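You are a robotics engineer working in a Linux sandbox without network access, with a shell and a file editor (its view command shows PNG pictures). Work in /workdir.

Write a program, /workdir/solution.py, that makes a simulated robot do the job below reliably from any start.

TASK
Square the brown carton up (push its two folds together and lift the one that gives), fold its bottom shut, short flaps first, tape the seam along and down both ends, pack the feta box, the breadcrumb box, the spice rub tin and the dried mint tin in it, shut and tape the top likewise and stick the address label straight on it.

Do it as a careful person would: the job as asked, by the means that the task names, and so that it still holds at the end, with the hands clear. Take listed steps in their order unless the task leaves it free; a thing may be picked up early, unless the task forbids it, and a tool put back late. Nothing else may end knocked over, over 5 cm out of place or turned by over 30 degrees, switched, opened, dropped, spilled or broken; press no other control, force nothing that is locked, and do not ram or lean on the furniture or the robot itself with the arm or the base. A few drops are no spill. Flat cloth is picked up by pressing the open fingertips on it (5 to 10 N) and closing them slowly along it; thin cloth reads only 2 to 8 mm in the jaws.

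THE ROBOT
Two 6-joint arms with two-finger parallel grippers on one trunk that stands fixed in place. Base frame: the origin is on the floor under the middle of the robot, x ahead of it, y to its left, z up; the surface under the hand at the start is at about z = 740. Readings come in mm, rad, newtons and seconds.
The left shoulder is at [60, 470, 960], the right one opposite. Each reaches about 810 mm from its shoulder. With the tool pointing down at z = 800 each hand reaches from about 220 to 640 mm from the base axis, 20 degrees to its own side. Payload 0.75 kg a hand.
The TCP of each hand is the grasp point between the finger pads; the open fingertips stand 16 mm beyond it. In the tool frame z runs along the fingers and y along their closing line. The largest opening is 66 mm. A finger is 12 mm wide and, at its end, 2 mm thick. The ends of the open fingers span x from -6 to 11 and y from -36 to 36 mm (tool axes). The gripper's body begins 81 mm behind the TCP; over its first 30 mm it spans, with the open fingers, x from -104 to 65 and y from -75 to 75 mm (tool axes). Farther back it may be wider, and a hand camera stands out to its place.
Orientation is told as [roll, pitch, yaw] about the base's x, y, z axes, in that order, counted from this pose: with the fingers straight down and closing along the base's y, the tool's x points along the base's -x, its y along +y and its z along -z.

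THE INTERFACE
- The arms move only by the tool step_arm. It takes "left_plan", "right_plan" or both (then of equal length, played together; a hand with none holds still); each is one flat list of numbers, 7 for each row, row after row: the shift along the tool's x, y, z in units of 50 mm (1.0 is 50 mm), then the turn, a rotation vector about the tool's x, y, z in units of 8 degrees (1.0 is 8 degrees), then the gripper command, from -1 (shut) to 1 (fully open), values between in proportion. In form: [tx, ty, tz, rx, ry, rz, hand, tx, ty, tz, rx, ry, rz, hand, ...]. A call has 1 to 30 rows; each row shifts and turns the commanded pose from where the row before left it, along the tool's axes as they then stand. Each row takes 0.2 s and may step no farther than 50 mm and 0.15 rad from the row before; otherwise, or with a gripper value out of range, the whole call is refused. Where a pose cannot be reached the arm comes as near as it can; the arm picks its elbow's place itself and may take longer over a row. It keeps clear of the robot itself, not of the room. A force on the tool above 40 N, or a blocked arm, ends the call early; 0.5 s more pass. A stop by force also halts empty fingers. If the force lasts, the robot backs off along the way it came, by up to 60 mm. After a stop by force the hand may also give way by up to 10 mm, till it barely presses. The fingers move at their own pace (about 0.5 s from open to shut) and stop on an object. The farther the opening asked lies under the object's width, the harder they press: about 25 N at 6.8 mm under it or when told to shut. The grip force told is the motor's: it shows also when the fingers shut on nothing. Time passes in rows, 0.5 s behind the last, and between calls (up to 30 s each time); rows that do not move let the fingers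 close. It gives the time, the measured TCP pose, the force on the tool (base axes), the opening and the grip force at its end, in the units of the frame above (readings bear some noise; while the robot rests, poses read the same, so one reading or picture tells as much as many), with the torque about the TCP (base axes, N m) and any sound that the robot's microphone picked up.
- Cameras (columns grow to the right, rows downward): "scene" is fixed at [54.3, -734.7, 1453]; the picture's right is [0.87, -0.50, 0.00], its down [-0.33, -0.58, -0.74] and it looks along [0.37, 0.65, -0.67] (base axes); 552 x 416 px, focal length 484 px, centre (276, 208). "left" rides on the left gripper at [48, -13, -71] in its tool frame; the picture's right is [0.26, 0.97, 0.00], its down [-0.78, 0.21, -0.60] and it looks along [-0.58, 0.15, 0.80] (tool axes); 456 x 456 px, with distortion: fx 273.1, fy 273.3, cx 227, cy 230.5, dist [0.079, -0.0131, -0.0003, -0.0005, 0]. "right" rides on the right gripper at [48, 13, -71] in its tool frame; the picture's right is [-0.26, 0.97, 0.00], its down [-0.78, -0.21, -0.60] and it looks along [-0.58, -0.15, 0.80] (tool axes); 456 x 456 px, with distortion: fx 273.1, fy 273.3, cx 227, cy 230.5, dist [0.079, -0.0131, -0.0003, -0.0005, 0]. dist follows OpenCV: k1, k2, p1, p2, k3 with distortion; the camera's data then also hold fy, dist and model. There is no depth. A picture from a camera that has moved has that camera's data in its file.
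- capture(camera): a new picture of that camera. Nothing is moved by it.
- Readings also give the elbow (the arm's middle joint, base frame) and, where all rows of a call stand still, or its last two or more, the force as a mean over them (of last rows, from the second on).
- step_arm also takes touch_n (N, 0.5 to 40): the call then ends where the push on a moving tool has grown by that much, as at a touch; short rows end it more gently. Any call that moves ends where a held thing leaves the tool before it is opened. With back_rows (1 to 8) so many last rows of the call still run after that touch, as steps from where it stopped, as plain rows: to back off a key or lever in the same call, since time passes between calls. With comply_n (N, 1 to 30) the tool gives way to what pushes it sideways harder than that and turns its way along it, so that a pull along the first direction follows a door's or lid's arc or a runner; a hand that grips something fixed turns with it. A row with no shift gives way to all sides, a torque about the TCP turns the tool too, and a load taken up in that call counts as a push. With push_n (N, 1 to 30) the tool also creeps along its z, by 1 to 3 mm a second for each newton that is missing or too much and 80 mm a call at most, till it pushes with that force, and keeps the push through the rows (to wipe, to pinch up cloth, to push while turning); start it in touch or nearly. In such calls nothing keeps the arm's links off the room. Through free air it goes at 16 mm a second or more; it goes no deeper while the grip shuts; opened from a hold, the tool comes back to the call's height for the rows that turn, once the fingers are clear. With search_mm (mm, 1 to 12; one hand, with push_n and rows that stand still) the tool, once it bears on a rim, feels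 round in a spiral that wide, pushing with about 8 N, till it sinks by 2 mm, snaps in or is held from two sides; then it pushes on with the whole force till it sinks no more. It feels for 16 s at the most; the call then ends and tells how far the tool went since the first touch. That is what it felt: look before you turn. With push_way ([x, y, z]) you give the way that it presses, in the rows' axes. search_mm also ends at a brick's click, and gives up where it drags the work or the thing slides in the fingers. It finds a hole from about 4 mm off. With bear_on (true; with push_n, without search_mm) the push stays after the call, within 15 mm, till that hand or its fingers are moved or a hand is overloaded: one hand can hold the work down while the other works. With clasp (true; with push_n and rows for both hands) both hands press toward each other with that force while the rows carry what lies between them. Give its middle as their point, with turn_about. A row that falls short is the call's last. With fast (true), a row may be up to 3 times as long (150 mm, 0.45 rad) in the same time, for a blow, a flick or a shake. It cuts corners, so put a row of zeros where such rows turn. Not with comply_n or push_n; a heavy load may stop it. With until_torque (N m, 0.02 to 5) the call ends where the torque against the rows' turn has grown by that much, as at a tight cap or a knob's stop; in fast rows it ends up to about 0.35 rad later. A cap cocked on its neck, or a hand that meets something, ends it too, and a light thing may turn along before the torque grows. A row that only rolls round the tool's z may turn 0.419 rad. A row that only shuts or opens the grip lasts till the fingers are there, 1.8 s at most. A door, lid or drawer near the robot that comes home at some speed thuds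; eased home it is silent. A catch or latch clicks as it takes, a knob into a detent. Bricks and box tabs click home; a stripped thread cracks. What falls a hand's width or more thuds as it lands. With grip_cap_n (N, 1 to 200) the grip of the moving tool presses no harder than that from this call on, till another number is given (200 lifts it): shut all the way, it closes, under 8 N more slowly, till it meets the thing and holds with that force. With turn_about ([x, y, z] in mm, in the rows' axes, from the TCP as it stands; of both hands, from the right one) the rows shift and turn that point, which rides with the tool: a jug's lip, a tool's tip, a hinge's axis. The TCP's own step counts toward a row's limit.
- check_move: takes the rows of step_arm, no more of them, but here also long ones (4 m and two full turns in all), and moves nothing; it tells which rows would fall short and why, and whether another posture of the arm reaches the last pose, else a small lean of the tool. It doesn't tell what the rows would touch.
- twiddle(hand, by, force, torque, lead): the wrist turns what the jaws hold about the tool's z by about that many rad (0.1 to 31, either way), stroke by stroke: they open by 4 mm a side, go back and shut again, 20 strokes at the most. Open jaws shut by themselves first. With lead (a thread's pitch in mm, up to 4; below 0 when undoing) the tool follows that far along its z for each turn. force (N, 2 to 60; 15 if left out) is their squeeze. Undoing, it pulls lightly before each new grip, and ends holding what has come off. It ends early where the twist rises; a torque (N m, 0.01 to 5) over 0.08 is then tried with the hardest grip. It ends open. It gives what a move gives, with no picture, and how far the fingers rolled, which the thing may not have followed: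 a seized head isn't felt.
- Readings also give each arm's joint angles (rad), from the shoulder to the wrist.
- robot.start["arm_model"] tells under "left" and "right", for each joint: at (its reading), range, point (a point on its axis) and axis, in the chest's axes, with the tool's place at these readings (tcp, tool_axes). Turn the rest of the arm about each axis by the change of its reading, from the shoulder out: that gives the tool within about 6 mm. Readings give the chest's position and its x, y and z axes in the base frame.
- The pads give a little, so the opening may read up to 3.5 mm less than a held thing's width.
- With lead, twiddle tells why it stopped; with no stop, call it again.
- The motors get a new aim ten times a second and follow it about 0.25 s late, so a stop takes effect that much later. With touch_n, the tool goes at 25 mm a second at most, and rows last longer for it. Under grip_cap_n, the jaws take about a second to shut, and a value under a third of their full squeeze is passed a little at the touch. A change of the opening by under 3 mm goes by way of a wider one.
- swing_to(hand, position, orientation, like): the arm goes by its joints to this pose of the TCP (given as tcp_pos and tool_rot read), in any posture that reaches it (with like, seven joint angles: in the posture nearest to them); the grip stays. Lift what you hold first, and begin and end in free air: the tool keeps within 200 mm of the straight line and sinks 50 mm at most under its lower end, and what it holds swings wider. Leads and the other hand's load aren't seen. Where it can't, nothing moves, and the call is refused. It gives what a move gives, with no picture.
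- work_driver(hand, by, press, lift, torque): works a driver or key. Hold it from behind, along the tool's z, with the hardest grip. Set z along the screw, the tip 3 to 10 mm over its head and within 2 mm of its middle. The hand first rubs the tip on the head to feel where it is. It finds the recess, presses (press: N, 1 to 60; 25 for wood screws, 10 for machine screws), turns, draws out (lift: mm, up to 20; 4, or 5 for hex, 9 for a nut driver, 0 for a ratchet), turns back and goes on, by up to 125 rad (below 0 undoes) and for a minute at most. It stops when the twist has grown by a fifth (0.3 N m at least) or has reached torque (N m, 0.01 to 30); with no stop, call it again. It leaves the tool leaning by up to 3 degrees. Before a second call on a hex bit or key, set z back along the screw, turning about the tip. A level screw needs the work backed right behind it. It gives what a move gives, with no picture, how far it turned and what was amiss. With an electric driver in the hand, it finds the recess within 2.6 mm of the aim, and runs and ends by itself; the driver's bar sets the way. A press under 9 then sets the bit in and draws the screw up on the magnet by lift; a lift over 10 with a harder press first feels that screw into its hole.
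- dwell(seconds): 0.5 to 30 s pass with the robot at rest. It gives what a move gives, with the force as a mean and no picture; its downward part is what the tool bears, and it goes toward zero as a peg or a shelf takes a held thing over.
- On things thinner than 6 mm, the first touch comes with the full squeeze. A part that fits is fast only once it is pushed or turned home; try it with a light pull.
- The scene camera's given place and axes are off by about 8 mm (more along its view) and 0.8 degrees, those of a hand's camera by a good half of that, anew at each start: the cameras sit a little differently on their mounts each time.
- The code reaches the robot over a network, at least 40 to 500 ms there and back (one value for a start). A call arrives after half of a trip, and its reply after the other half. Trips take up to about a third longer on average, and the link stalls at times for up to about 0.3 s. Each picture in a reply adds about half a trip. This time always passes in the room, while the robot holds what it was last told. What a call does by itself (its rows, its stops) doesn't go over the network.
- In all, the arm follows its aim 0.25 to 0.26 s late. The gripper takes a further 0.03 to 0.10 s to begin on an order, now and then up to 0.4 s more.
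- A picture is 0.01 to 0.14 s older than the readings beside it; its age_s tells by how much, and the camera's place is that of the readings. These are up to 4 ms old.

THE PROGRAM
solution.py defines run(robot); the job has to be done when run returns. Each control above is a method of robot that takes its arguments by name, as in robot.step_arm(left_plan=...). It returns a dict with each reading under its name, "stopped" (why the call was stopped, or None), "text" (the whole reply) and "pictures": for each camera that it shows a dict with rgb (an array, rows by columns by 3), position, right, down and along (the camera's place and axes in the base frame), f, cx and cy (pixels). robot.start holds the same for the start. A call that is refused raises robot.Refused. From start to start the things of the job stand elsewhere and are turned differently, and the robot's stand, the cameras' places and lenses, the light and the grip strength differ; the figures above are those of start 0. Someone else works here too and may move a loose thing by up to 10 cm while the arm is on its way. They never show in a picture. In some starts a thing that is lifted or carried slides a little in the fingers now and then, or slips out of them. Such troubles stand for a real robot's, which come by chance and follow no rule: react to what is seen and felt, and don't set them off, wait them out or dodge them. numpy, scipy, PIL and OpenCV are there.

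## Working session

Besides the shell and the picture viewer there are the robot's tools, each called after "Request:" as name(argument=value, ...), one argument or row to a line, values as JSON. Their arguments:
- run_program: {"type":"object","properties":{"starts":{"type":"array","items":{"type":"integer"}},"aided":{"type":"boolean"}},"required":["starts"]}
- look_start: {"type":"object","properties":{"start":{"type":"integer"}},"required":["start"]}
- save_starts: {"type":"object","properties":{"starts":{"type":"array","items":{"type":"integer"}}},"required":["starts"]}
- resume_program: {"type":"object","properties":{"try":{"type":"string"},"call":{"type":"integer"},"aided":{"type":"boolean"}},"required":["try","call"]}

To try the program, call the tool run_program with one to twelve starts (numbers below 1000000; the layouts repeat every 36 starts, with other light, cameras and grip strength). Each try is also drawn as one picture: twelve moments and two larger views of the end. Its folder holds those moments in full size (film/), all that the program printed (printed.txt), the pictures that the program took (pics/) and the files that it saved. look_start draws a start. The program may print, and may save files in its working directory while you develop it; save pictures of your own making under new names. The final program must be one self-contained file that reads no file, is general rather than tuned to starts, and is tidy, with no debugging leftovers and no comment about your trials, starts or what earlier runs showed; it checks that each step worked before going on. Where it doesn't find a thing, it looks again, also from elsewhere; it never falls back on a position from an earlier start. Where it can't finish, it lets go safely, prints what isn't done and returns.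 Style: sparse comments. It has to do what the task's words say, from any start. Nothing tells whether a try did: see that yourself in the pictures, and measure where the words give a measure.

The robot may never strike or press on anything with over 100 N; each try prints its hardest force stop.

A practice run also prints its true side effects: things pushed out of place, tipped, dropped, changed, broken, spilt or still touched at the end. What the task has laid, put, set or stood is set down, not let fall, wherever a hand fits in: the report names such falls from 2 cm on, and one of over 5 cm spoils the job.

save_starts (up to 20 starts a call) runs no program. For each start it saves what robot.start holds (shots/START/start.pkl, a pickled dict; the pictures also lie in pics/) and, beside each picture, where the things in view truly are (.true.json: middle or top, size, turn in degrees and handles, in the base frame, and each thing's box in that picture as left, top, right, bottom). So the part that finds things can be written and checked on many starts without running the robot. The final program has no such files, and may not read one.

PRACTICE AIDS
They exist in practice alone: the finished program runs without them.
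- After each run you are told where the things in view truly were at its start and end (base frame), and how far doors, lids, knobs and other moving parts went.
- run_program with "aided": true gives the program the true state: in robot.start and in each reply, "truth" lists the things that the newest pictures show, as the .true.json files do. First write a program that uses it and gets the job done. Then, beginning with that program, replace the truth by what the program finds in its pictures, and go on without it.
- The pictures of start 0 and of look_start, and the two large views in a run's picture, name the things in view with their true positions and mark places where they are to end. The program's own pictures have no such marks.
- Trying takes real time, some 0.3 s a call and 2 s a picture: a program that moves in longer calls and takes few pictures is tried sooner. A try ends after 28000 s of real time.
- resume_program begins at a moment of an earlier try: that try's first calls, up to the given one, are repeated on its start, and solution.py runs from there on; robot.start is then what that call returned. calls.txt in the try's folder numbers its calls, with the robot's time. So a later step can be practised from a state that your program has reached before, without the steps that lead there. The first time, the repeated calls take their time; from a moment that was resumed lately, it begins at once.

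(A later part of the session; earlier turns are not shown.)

```bash
cd /workdir && ls && wc -l src/*.py && cat mk.sh
```

```text
__pycache__
ba.py
calib0.py
calib1.py
calib2.py
calib3.py
chk004.py
chk2.py
chk_col.py
chk_edges.py
chkcal.py
dry.py
exp1.py
exp10.py
exp11.py
exp12.py
exp13.py
exp14.py
exp15.py
exp16.py
exp17.py
exp18.py
exp19.py
exp2.py
exp20.py
exp21.py
exp22.py
exp23.py
exp24.py
exp25.py
exp26.py
exp27.py
exp3.py
exp4.py
exp5.py
exp6.py
exp7.py
exp8.py
exp9.py
feas.py
feas2.py
gunm.py
hall.sh
harness.py
hdr.py
hull.py
lay.py
lay0.pkl
layouts_seen.pkl
lg.py
lib.py
mk.sh
mkck.py
mklay.py
mont.py
overlay.py
pickviews.py
pics
plans.py
plot.py
runs
servo1.py
servo2.py
servo3.py
servo4.py
shots
solution.py
src
src_ctx7
start0
v
  120 src/base.py
   51 src/body.py
  158 src/calib.py
   39 src/cam.py
   74 src/carry.py
   80 src/dev.py
  176 src/fold.py
   63 src/label.py
   63 src/main.py
  114 src/pack.py
  359 src/rig.py
  184 src/see.py
  164 src/square.py
  187 src/tape.py
  292 src/things.py
 2124 total
#!/bin/bash
cd /workdir; for f in base cam body rig calib see things square carry fold tape pack label main $2; do cat src/$f.py; echo; echo; done > solution.py
[ "$1" = final ] || { cat src/dev.py >> solution.py; echo -e "$1" >> solution.py; }
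python3 -m py_compile solution.py
```

```bash
cd /workdir && cat src/base.py src/cam.py src/body.py src/rig.py
```

```text
import collections
import contextlib
import functools
import itertools
import math
import numpy as np
import cv2
from scipy.spatial.transform import Rotation as Rot
from scipy.ndimage import map_coordinates
from scipy.optimize import least_squares

A = np.array
TABLE = 740.0
DOWN = np.diag([-1.0, 1.0, -1.0])
EX, EY, EZ = np.eye(3)
TIP, MID, UNDER = (A([x, 0.0, 15.5]) for x in (-1.5, 3.75, 9.0))
SHUT = -1.0
SIDE = {'left': -1.0, 'right': 1.0}
Q_LO = A([-3.054, -1.815, 0.2, -3.054, -1.832, -3.054])
Q_HI = A([3.054, 1.221, 3.106, 3.054, 2.199, 3.054])
UPPER, BEND, FORE, HAND = math.hypot(300, 60), math.atan2(60, 300), 300.0, 199.8


def unit(v):
    v = np.asarray(v, float)
    return v / (np.linalg.norm(v) + 1e-12)


def rot(axis, deg):
    return cv2.Rodrigues(unit(axis) * math.radians(deg))[0]


def rotvec(R):
    return Rot.from_matrix(R).as_rotvec()


def from_rotvec(v):
    return cv2.Rodrigues(np.asarray(v, float))[0]


def tool_axes(z, y=None, x=None):
    z = unit(z)
    if y is None:
        y = np.cross(z, x)
    y = unit(np.asarray(y, float) - z * np.dot(y, z))
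    return np.column_stack([np.cross(y, z), y, z])


def heading(deg):
    return A([math.cos(math.radians(deg)), math.sin(math.radians(deg)), 0.0])


def bearing(v):
    return math.degrees(math.atan2(v[1], v[0]))


def wrap(deg, period=360):
    return (deg + period / 2) % period - period / 2


def lean(deg, toward, roll=0.0):
    """Tool axes with the fingers leaning from straight down toward a level direction, the camera below."""
    z = -EZ * math.cos(math.radians(deg)) + toward * math.sin(math.radians(deg))
    return tool_axes(z, y=np.cross(EZ, toward)) @ rot(EZ, roll)


def _ry(a):
    c, s = math.cos(a), math.sin(a)
    return A([[c, 0, s], [0, 1, 0], [-s, 0, c]])


def _rz(a):
    c, s = math.cos(a), math.sin(a)
    return A([[c, -s, 0], [s, c, 0], [0, 0, 1]])


def shoulder(hand):
    return A([60.0, -470.0 * SIDE[hand], 960.0])


def chain(hand, q):
    """TCP, tool axes, joint points and joint axes."""
    s, S = SIDE[hand], shoulder(hand)
    R1 = _rz(s * q[0])
    E = S + R1 @ _ry(q[1] + BEND) @ EZ * UPPER
    R3 = R1 @ _ry(q[1] + q[2])
    W = E + R3[:, 2] * FORE
    R4 = R3 @ _rz(s * q[3])
    R5 = R4 @ _ry(q[4])
    R = R5 @ _rz(s * q[5])
    axes = A([s * EZ, R1[:, 1], R1[:, 1], s * R3[:, 2], R4[:, 1], s * R5[:, 2]])
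    return W + R[:, 2] * HAND, R, A([S, S, E, W, W, W]), axes


def postures(hand, p, R):
    """All joint sets for a pose, whatever the limits."""
    s = SIDE[hand]
    w = p - R[:, 2] * HAND - shoulder(hand)
    d = np.linalg.norm(w)
    c = (d * d - UPPER ** 2 - FORE ** 2) / (2 * UPPER * FORE)
    if abs(c) > 1:
        return []
    e = math.acos(c)
    head = math.atan2(w[1], w[0])
    q1 = math.atan2(math.hypot(w[0], w[1]), w[2]) - math.atan2(FORE * math.sin(e), UPPER + FORE * c) - BEND
    M = (_rz(head) @ _ry(q1 + e + BEND)).T @ R
    b = math.acos(max(-1.0, min(1.0, M[2, 2])))
    return [A([s * head, q1, e + BEND, s * math.atan2(k * M[1, 2], k * M[0, 2]), k * b,
               s * math.atan2(k * M[2, 1], -k * M[2, 0])]) for k in (1, -1)]


def slack(q):
    return float(min((q - Q_LO).min(), (Q_HI - q).min()))


def ik(hand, p, R, near=None):
    qs = [q for q in postures(hand, p, R) if slack(q) > 0]
    if not qs:
        return None
    return qs[0] if near is None else min(qs, key=lambda q: np.abs(q - near).sum())
class View:
    """A picture with its camera; R holds the picture's right, down and along as columns."""

    def __init__(self, pic):
        self.rgb = np.ascontiguousarray(pic['rgb'])
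        self.p = A(pic['position'], float)
        u, _, vt = np.linalg.svd(np.column_stack([pic['right'], pic['down'], pic['along']]))
        self.R = u @ vt
        self.f = A([pic['f'], pic.get('fy', pic['f'])], float)
        self.c = A([pic['cx'], pic['cy']], float)
        self.dist = A(pic.get('dist', np.zeros(5)), float)
        self.h, self.w = self.rgb.shape[:2]

    def project(self, P, p=None, R=None):
        X = (np.asarray(P, float) - (self.p if p is None else p)) @ (self.R if R is None else R)
        z = np.maximum(X[..., 2], 1.0)
        x, y = X[..., 0] / z, X[..., 1] / z
        k1, k2, p1, p2, _ = self.dist
        r2 = np.minimum(x * x + y * y, 3.0)
        k = 1 + k1 * r2 + k2 * r2 * r2
        return np.stack([x * k + 2 * p1 * x * y + p2 * (r2 + 2 * x * x),
                         y * k + p1 * (r2 + 2 * y * y) + 2 * p2 * x * y], -1) * self.f + self.c

    def rays(self, uv):
        n = (np.asarray(uv, float).reshape(-1, 2) - self.c) / self.f
        n = cv2.undistortPoints(n.reshape(-1, 1, 2), np.eye(3), self.dist).reshape(-1, 2)
        return np.column_stack([n, np.ones(len(n))]) @ self.R.T

    def on_level(self, uv, z):
        d = self.rays(uv)
        return self.p + d * ((z - self.p[2]) / np.minimum(d[:, 2], -1e-3))[:, None]

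    def sample(self, image, P):
        """The image's values where the points lie; 0 outside the picture."""
        P = np.asarray(P, float)
        uv = self.project(P.reshape(-1, 3))
        uv[(P.reshape(-1, 3) - self.p) @ self.R[:, 2] < 15] = -9
        values = [map_coordinates(layer, uv.T[::-1], order=1) for layer in np.atleast_3d(image).transpose(2, 0, 1)]
        return np.stack(values, -1).reshape(P.shape[:-1] + image.shape[2:])
class Box:
    def __init__(self, centre, axes, size):
        self.centre, self.axes, self.half = A(centre, float), axes, A(size, float) / 2

    def distance(self, points):
        d = np.abs((points - self.centre) @ self.axes) - self.half
        return np.linalg.norm(np.maximum(d, 0), axis=-1) + np.minimum(d.max(-1), 0)

    def moved(self, p, R):
        return Box(p + R @ self.centre, R @ self.axes, self.half * 2)

    def edges(self, step=14.0):
        lines = [np.linspace(-h, h, 2 + int(2 * h / step)) for h in self.half]
        grid = np.stack(np.meshgrid(*lines), -1).reshape(-1, 3)
        return self.centre + grid[(np.abs(grid) > self.half - 1e-6).sum(1) >= 2] @ self.axes.T


def span(x, y, z):
    ends = A([x, y, z], float)
    return Box(ends.mean(1), np.eye(3), np.abs(ends[:, 1] - ends[:, 0]))


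@functools.lru_cache(None)
def hand_shape(hand, opening):
    """The hand as boxes in the tool's axes, and points on them."""
    s, g = SIDE[hand], opening / 2
    boxes = [span((-24, 24), (-75, 75), (-100, -73)), span((-38, 15), (-22, 22), (-133, -100)),
             span((-110, -62), (-22, 22), (-138, -96)), span((-62, -38), (-10, 10), (-133, -117)),
             span((24, 62), (5 * s, 21 * s), (-92, -65)), span((-36, 36), (-36, 36), (-230, -133))]
    for k in (-1, 1):
        boxes += [span(x, (k * g, k * (g + thick)), z) for x, thick, z in (
            ((-2, 10), 4, (5, 15.5)), ((-6, 13), 9, (-7, 5)), ((-14, 16), 15, (-20, -7)),
            ((-22, 22), 20, (-35, -20)), ((-26, 27), 23, (-73, -35)))]
    return boxes, np.vstack([box.edges() for box in boxes])


def arm_shape(arm, q, grip):
    """Hand and forearm as boxes in the base frame, and points on them."""
    p, R, joints, axes = chain(arm.hand, q)
    boxes, points = hand_shape(arm.hand, round(33 * (grip + 1)))
    fore = Box((joints[2] + joints[3]) / 2 + arm.stand, tool_axes(axes[3], y=axes[1]), (60, 60, FORE + 40))
    return [box.moved(p + arm.stand, R) for box in boxes] + [fore], np.vstack([p + arm.stand + np.vstack([points, arm.held]) @ R.T, fore.edges(25)])


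def clearance(points, boxes):
    least = 200.0
    for box in boxes:
        near = points[np.abs(points - box.centre).max(1) < np.linalg.norm(box.half) + least]
        if len(near):
            least = min(least, float(box.distance(near).min()))
    return least
class Failed(Exception):
    pass


class NoRoom(Failed):
    pass


class Stopped(Failed):
    """A move ended early: by force, by a blocked arm, or because the load left the hand."""


# Degrees a joint trails its aim: per N m of weight, for friction, for friction per N m, and per N m of push.
SAG = A([0, 0.193, 0.064, 0.575, 0.047, 0])
DRAG = A([0.15, 0.49, 0.108, 0.066, 0.197, 0.18])
DRAG_LOAD = A([0, 0.082, 0.077, 0.267, 0.2, 0])
YIELD = A([0.36, 0.25, 0.22, 0.58, 0.6, 0])
ROW_TURN = math.radians(8)
SLACK = np.zeros(3)
PARKED = np.radians([15, -8, 92, 0, 96, 15])
Stop = collections.namedtuple('Stop', 'p R grip push', defaults=(None, SLACK))


def at(point, R, grip=None, push=SLACK, tip=TIP):
    """The stop that has the fingertips at the point, pushing with so many newtons."""
    return Stop(A(point, float) - R @ tip, R, grip, push)


def interpolate(last, groups, speed, turn):
    """Even steps through groups of stops that are reached together."""
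    for group in groups:
        group = [b if b.grip is not None else b._replace(grip=a.grip) for a, b in zip(last, (Stop(*g) for g in group))]
        steps = [(b.p - a.p, rotvec(a.R.T @ b.R), b.push - a.push) for a, b in zip(last, group)]
        need = max(max(np.linalg.norm(d) / speed, math.degrees(np.linalg.norm(v)) / turn, np.linalg.norm(f) / 5) for d, v, f in steps)
        n = max(1, math.ceil(need - 1e-3))
        for t in np.arange(1, n + 1) / n:
            yield [Stop(a.p + d * t, a.R @ from_rotvec(v * t), b.grip, a.push + f * t) for a, b, (d, v, f) in zip(last, group, steps)]
        last = group


def told_pose(reply, hand):
    return A(reply[hand + '_tcp_pos'], float), Rot.from_euler('xyz', reply[hand + '_tool_rot']).as_matrix() @ DOWN


class Arm:
    """Joint angles here are true ones: the readings plus the calibrated offsets."""

    def __init__(self, hand, reply):
        self.hand = hand
        self.offset, self.mount, self.stand = np.zeros(6), np.zeros(6), np.zeros(3)
        self.way, self.trim = np.zeros(6), np.zeros(6)
        self.grip, self.push = 1.0, SLACK
        self.unload()
        self.read(reply)
        self.halt(reply)

    def halt(self, reply):
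        self.aim, self.goal, self.push, self.synced = told_pose(reply, self.hand), self.q, SLACK, False

    def unload(self):
        self.load, self.held, self.tip = None, np.zeros((0, 3)), TIP

    def read(self, reply):
        self.reading = np.delete(A(reply[self.hand + '_joint angles'], float), 2)
        self.force = A(reply[self.hand + '_contact_force'], float)
        self.opening = reply[self.hand + '_opening']

    @property
    def q(self):
        return self.reading + self.offset

    def place(self, q):
        p, R = chain(self.hand, q)[:2]
        return p + self.stand, R

    @property
    def pose(self):
        return self.place(self.q)

    @property
    def target(self):
        return self.place(self.goal)

    @property
    def miss(self):
        return self.pose[0] - self.target[0]

    def solve(self, p, R, near=None):
        near = self.goal if near is None else near
        qs = [q for q in postures(self.hand, p - self.stand, R) if slack(q - self.offset) > 0]
        return min(qs, key=lambda q: np.abs(q - near).sum()) if qs else None

    def lead(self, q):
        p, R, P, axes = chain(self.hand, q)
        masses = [((P[1] + P[2]) / 2, 0.8, 2), ((P[2] + P[3]) / 2, 0.9, 3), (P[3] + R[:, 2] * 80, 0.9, 6)]
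        if self.load is not None:
            masses.append((p + R @ self.load[1], self.load[0], 6))
        g = np.zeros(6)
        for c, m, n in masses:
            r = c - P[:n]
            g[:n] += 0.00981 * m * (r[:, 1] * axes[:n, 0] - r[:, 0] * axes[:n, 1])
        push = np.cross(axes, p + R @ self.tip - P) @ self.push / 1000
        return np.radians(SAG * g + YIELD * push + self.way * (DRAG + DRAG_LOAD * np.abs(g)))

    def row(self, q, grip, push):
        step = q - self.goal
        self.way = np.clip(self.way + step / 0.001, -1, 1)
        self.trim *= np.exp(-np.abs(step).max() / 0.5)
        self.goal, self.grip, self.push = q, grip, push
        p, R = chain(self.hand, q - self.offset + self.lead(q) + self.trim)[:2]
        p0, R0 = self.aim
        shift, turn = R0.T @ (p - p0), rotvec(R0.T @ R)
        k = min(1.0, 49.0 / (np.linalg.norm(shift) + 1e-9), 0.147 / (np.linalg.norm(turn) + 1e-9))
        self.aim = p0 + R0 @ shift * k, R0 @ from_rotvec(turn * k)
        return [*(shift * k / 50), *(turn * k / ROW_TURN), grip]

    def wait(self, rows=1):
        return [(self.goal, self.grip, self.push)] * rows

    def here(self):
        return Stop(*self.target, self.grip, self.push)

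    def line(self, stops, speed=25.0, turn=6.0):
        """Rows (joints, grip, push) through the stops, at mm and degrees a row."""
        return self.rows([stop for stop, in interpolate([self.here()], [[s] for s in stops], speed, turn)])

    def rows(self, stops):
        q, rows = self.goal, []
        for stop in stops:
            q, last = self.solve(stop.p, stop.R, q), q
            if q is None or np.abs(q - last).max() > 0.7:
                raise Failed(f'the {self.hand} arm cannot reach {np.round(stop.p)}')
            rows.append((q, stop.grip, stop.push))
        return rows

    def ease(self, q):
        """Degrees to spare before a joint's stop, a stretched elbow or a straight wrist."""
        return math.degrees(min(slack(q - self.offset), q[2] - 0.4, abs(q[4]) - 0.08))

    def follow(self, stops, start=None):
        """The easiest way through the stops, as its ease and its joint sets."""
        first = Stop(*stops[0])
        path = [first] + [s for s, in interpolate([first], [[s] for s in stops[1:]], 45, 12)]
        best = -99.0, None
        for q in postures(self.hand, first.p - self.stand, first.R) if start is None else [start]:
            qs = [q]
            for stop in path:
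                q = self.solve(stop.p, stop.R, q)
                if q is None or np.abs(q - qs[-1]).max() > 0.9:
                    break
                qs.append(q)
            else:
                ease = min(map(self.ease, qs[1:]))
                if ease > best[0]:
                    best = ease, [(q, stop.grip) for q, stop in zip(qs[1:], path)]
        return best

    def swing(self, stations, speed=36.0, grip=None):
        """Rows that go by the joints through the given postures."""
        q, rows = self.goal, []
        for q1 in stations:
            poses = [chain(self.hand, q + (q1 - q) * t)[:2] for t in np.linspace(0, 1, 7)]
            need = max(max(np.linalg.norm(a[0] - b[0]) / speed, np.linalg.norm(rotvec(a[1].T @ b[1])) / (speed / 290))
                       for a, b in zip(poses, poses[1:]))
            n = max(1, math.ceil(max(6 * need, np.abs(q1 - q).max() / 0.16)))
            rows += [(q + (q1 - q) * t, self.grip if grip is None else grip, SLACK) for t in np.arange(1, n + 1) / n]
            q = q1
        return rows

    def camera(self, shot):
        """True place and axes of the hand camera for a shot (joint readings, told place, told axes)."""
        reading, place, axes = shot
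        p0, R0 = chain(self.hand, reading)[:2]
        p, R = self.place(reading + self.offset)
        return p + R @ (R0.T @ (place - p0) + self.mount[:3]), R @ from_rotvec(self.mount[3:]) @ R0.T @ axes


class Rig:
    def __init__(self, robot):
        self.robot = robot
        self.left, self.right = Arm('left', robot.start), Arm('right', robot.start)
        self.arms = {'left': self.left, 'right': self.right}
        self.reply = robot.start
        self.world, self.heard = {}, []

    def call(self, name, **args):
        try:
            reply = getattr(self.robot, name)(**args)
        except self.robot.Refused as why:
            self.halt()
            raise Failed(f'the robot refused: {why}') from None
        self.heard += str(reply.get('heard', '')).replace(',', ' ').split()
        if 'left_tcp_pos' in reply:
            self.reply = reply
            for arm in self.arms.values():
                arm.read(reply)
        return reply

    def halt(self):
        for arm in self.arms.values():
            arm.halt(self.reply)

    def play(self, plans, rest=0):
        """Runs {arm: rows} together."""
        n = max(len(rows) for rows in plans.values()) + rest
        for start in range(0, n, 30):
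            args = {}
            for arm, rows in plans.items():
                part = [rows[min(i, len(rows) - 1)] for i in range(start, min(start + 30, n))]
                args[arm.hand + '_plan'] = [float(x) for row in part for x in arm.row(*row)]
            stopped = self.call('step_arm', **args)['stopped']
            if stopped:
                self.halt()
                raise Stopped(stopped)
            if any(arm.load and arm.opening < 12 for arm in plans):
                raise Stopped('the load has left the hand')

    def swing_to(self, arm, q):
        """A move through free air that also fixes where the robot's aim lies."""
        arm.way, arm.trim, arm.goal, arm.push, arm.synced = np.sign(q - arm.goal), np.zeros(6), q, SLACK, True
        told = q - arm.offset + arm.lead(q)
        arm.aim = p, R = chain(arm.hand, told)[:2]
        stopped = self.call('swing_to', hand=arm.hand, position=p.tolist(), like=np.insert(told, 2, 0).tolist(),
                            orientation=Rot.from_matrix(R @ DOWN).as_euler('xyz').tolist())['stopped']
        if stopped:
            self.halt()
            raise Stopped(stopped)

    def go(self, arm, *points, speed=25.0, turn=6.0, rest=0):
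        self.play({arm: arm.line(points, speed, turn)}, rest)

    def both(self, pairs, speed=25.0, turn=6.0, rest=0):
        """Takes the hands together through pairs of stops (left, right)."""
        left, right = zip(*interpolate([self.left.here(), self.right.here()], pairs, speed, turn))
        self.play({self.left: self.left.rows(left), self.right: self.right.rows(right)}, rest)

    def obstacles(self, *but):
        return [box for name, parts in self.world.items() if name not in but for box in parts]

    def room(self, arm, way, but=()):
        """Least clearance along a way of (joints, grip) from the table, the things and the other arm."""
        other = self.right if arm is self.left else self.left
        boxes = self.obstacles(*but)
        if 'arm' not in but:
            boxes += arm_shape(other, other.goal, other.grip)[0]
        points = np.vstack([arm_shape(arm, q, arm.grip if grip is None else grip)[1] for q, grip, *_ in way])
        return min(clearance(points, boxes), 1e3 if 'table' in but else points[:, 2].min() - TABLE)

    def rate(self, arm, stops, but, floor=-99.0):
        """The lesser of ease and room along the stops, and the posture to begin in."""
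        ease, way = arm.follow(stops)
        return (min(ease, self.room(arm, way, but)), way[0][0]) if way and ease > floor else (-99.0, None)

    def choose(self, arm, options, but=('carton', 'table', 'arm'), enough=12.0):
        """The first of the {option: stops} with ease and room to spare, else the best; and its first posture."""
        best = -99.0, None, None
        for option, stops in options.items():
            score, q = self.rate(arm, stops, but, best[0])
            if score > best[0]:
                best = score, option, q
            if best[0] >= enough:
                break
        if best[0] < -6:
            raise NoRoom(f'the {arm.hand} arm finds no room to work')
        return best[1:]

    def routes(self, arm, q):
        """Lists of postures that lead to q, the plainest first."""
        def raised(q, by):
            p, R = arm.place(q)
            inward = unit((shoulder(arm.hand) - p) * [1, 1, 0])
            ups = (arm.solve(p + EZ * by + inward * k, R, q) for k in (0, 40, 90))
            return [up for up in ups if by and up is not None and np.abs(up - q).max() < 1.2][:1]

        for a, b, parked in ((0, 0, 0), (0, 90, 0), (90, 0, 0), (90, 90, 0), (180, 180, 0), (0, 0, 1), (120, 120, 1)):
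            yield raised(arm.goal, a) + [PARKED] * parked + raised(q, b) + [q]
        dice = np.random.default_rng(0)
        for k in range(70):
            via = arm.goal + (q - arm.goal) * dice.random(6) + dice.normal([0, -0.35, 0, 0, 0, 0], [0.1, 0.2, 0.25, 0.2, 0.3, 0.2])
            yield raised(arm.goal, 60 * (k % 3)) + [np.clip(via, Q_LO + 0.15, Q_HI - 0.15)] + raised(q, 70 * (k % 2)) + [q]

    def travel(self, arm, q, grip=None, speed=36.0, but=(), rest=0):
        """Goes to a posture by the joints, over whatever is in the way."""
        grip = arm.grip if grip is None else grip
        if np.abs(q - arm.goal).max() < 1e-4 and grip == arm.grip:
            return
        need = min(25.0, self.room(arm, [(arm.goal, arm.grip), (q, grip)], but) - 3)
        best = -1e3, None
        for route in self.routes(arm, q):
            rows = arm.swing(route, speed, grip)
            best = max(best, (self.room(arm, rows[::2], but), rows), key=lambda pair: pair[0])
            if best[0] >= need:
                break
        if best[0] < min(need, 0) - 5:
            raise NoRoom(f'the {arm.hand} arm finds no free way')
        self.play({arm: best[1]}, rest)
        if not arm.synced or np.abs(arm.q - q).max() > 0.3:
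            self.swing_to(arm, q)

    def settle(self, *arms, tolerance=1.2):
        """Trims the aim until the free hands stand where they should."""
        for _ in range(3):
            off = [a for a in arms if np.linalg.norm(a.miss) > tolerance]
            if not off:
                return
            for arm in off:
                miss = arm.goal - arm.q
                back = (miss * arm.way < 0) & (np.abs(miss) > 0.0015)
                arm.trim += np.where(back, 0.3, 1.0) * miss
                arm.way = np.where(back, np.sign(miss), arm.way)
            self.play({arm: arm.wait() for arm in off})

    def fingers(self, arm, opening, rest=1):
        self.play({arm: [(arm.goal, grip_for(opening), arm.push)]}, rest)

    def look(self, arm):
        view = View(self.call('capture', camera=arm.hand)['pictures'][arm.hand])
        view.arm, view.shot = arm, (arm.reading, view.p, view.R)
        view.p, view.R = arm.camera(view.shot)
        return view


def grip_for(opening):
    return float(np.clip(opening / 33.0 - 1, -1, 1))


def camera_frame(hand):
    s = SIDE[hand]
    right = unit([-0.26 * s, 0.97, 0])
    along = A([-0.58, -0.15 * s, 0.80])
    along = unit(along - right * (along @ right))
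    return A([48.0, 13.0 * s, -71.0]), np.column_stack([right, np.cross(along, right), along])


def withdraw(rig, arm, shift):
    p, R = arm.target
    rig.go(arm, Stop(p + unit(shift) * 10, R), Stop(p + shift, R), speed=15)


def back_off(rig):
    """Takes the empty hands away from whatever they are near."""
    for arm in rig.arms.values():
        if arm.load and arm.opening < 12:
            arm.unload()
            arm.grip = 1.0
        for back, up in ((35, 70), (15, 45), (30, 10)):
            if arm.load is None and rig.room(arm, [(arm.q, arm.grip)], ['arm']) < 30:
                with contextlib.suppress(Failed):
                    withdraw(rig, arm, EZ * up - arm.target[1][:, 2] * back)
                    break


@contextlib.contextmanager
def recovering(rig):
    try:
        yield
    except Failed as trouble:
        print(f'Trouble: {trouble}')
        back_off(rig)
```

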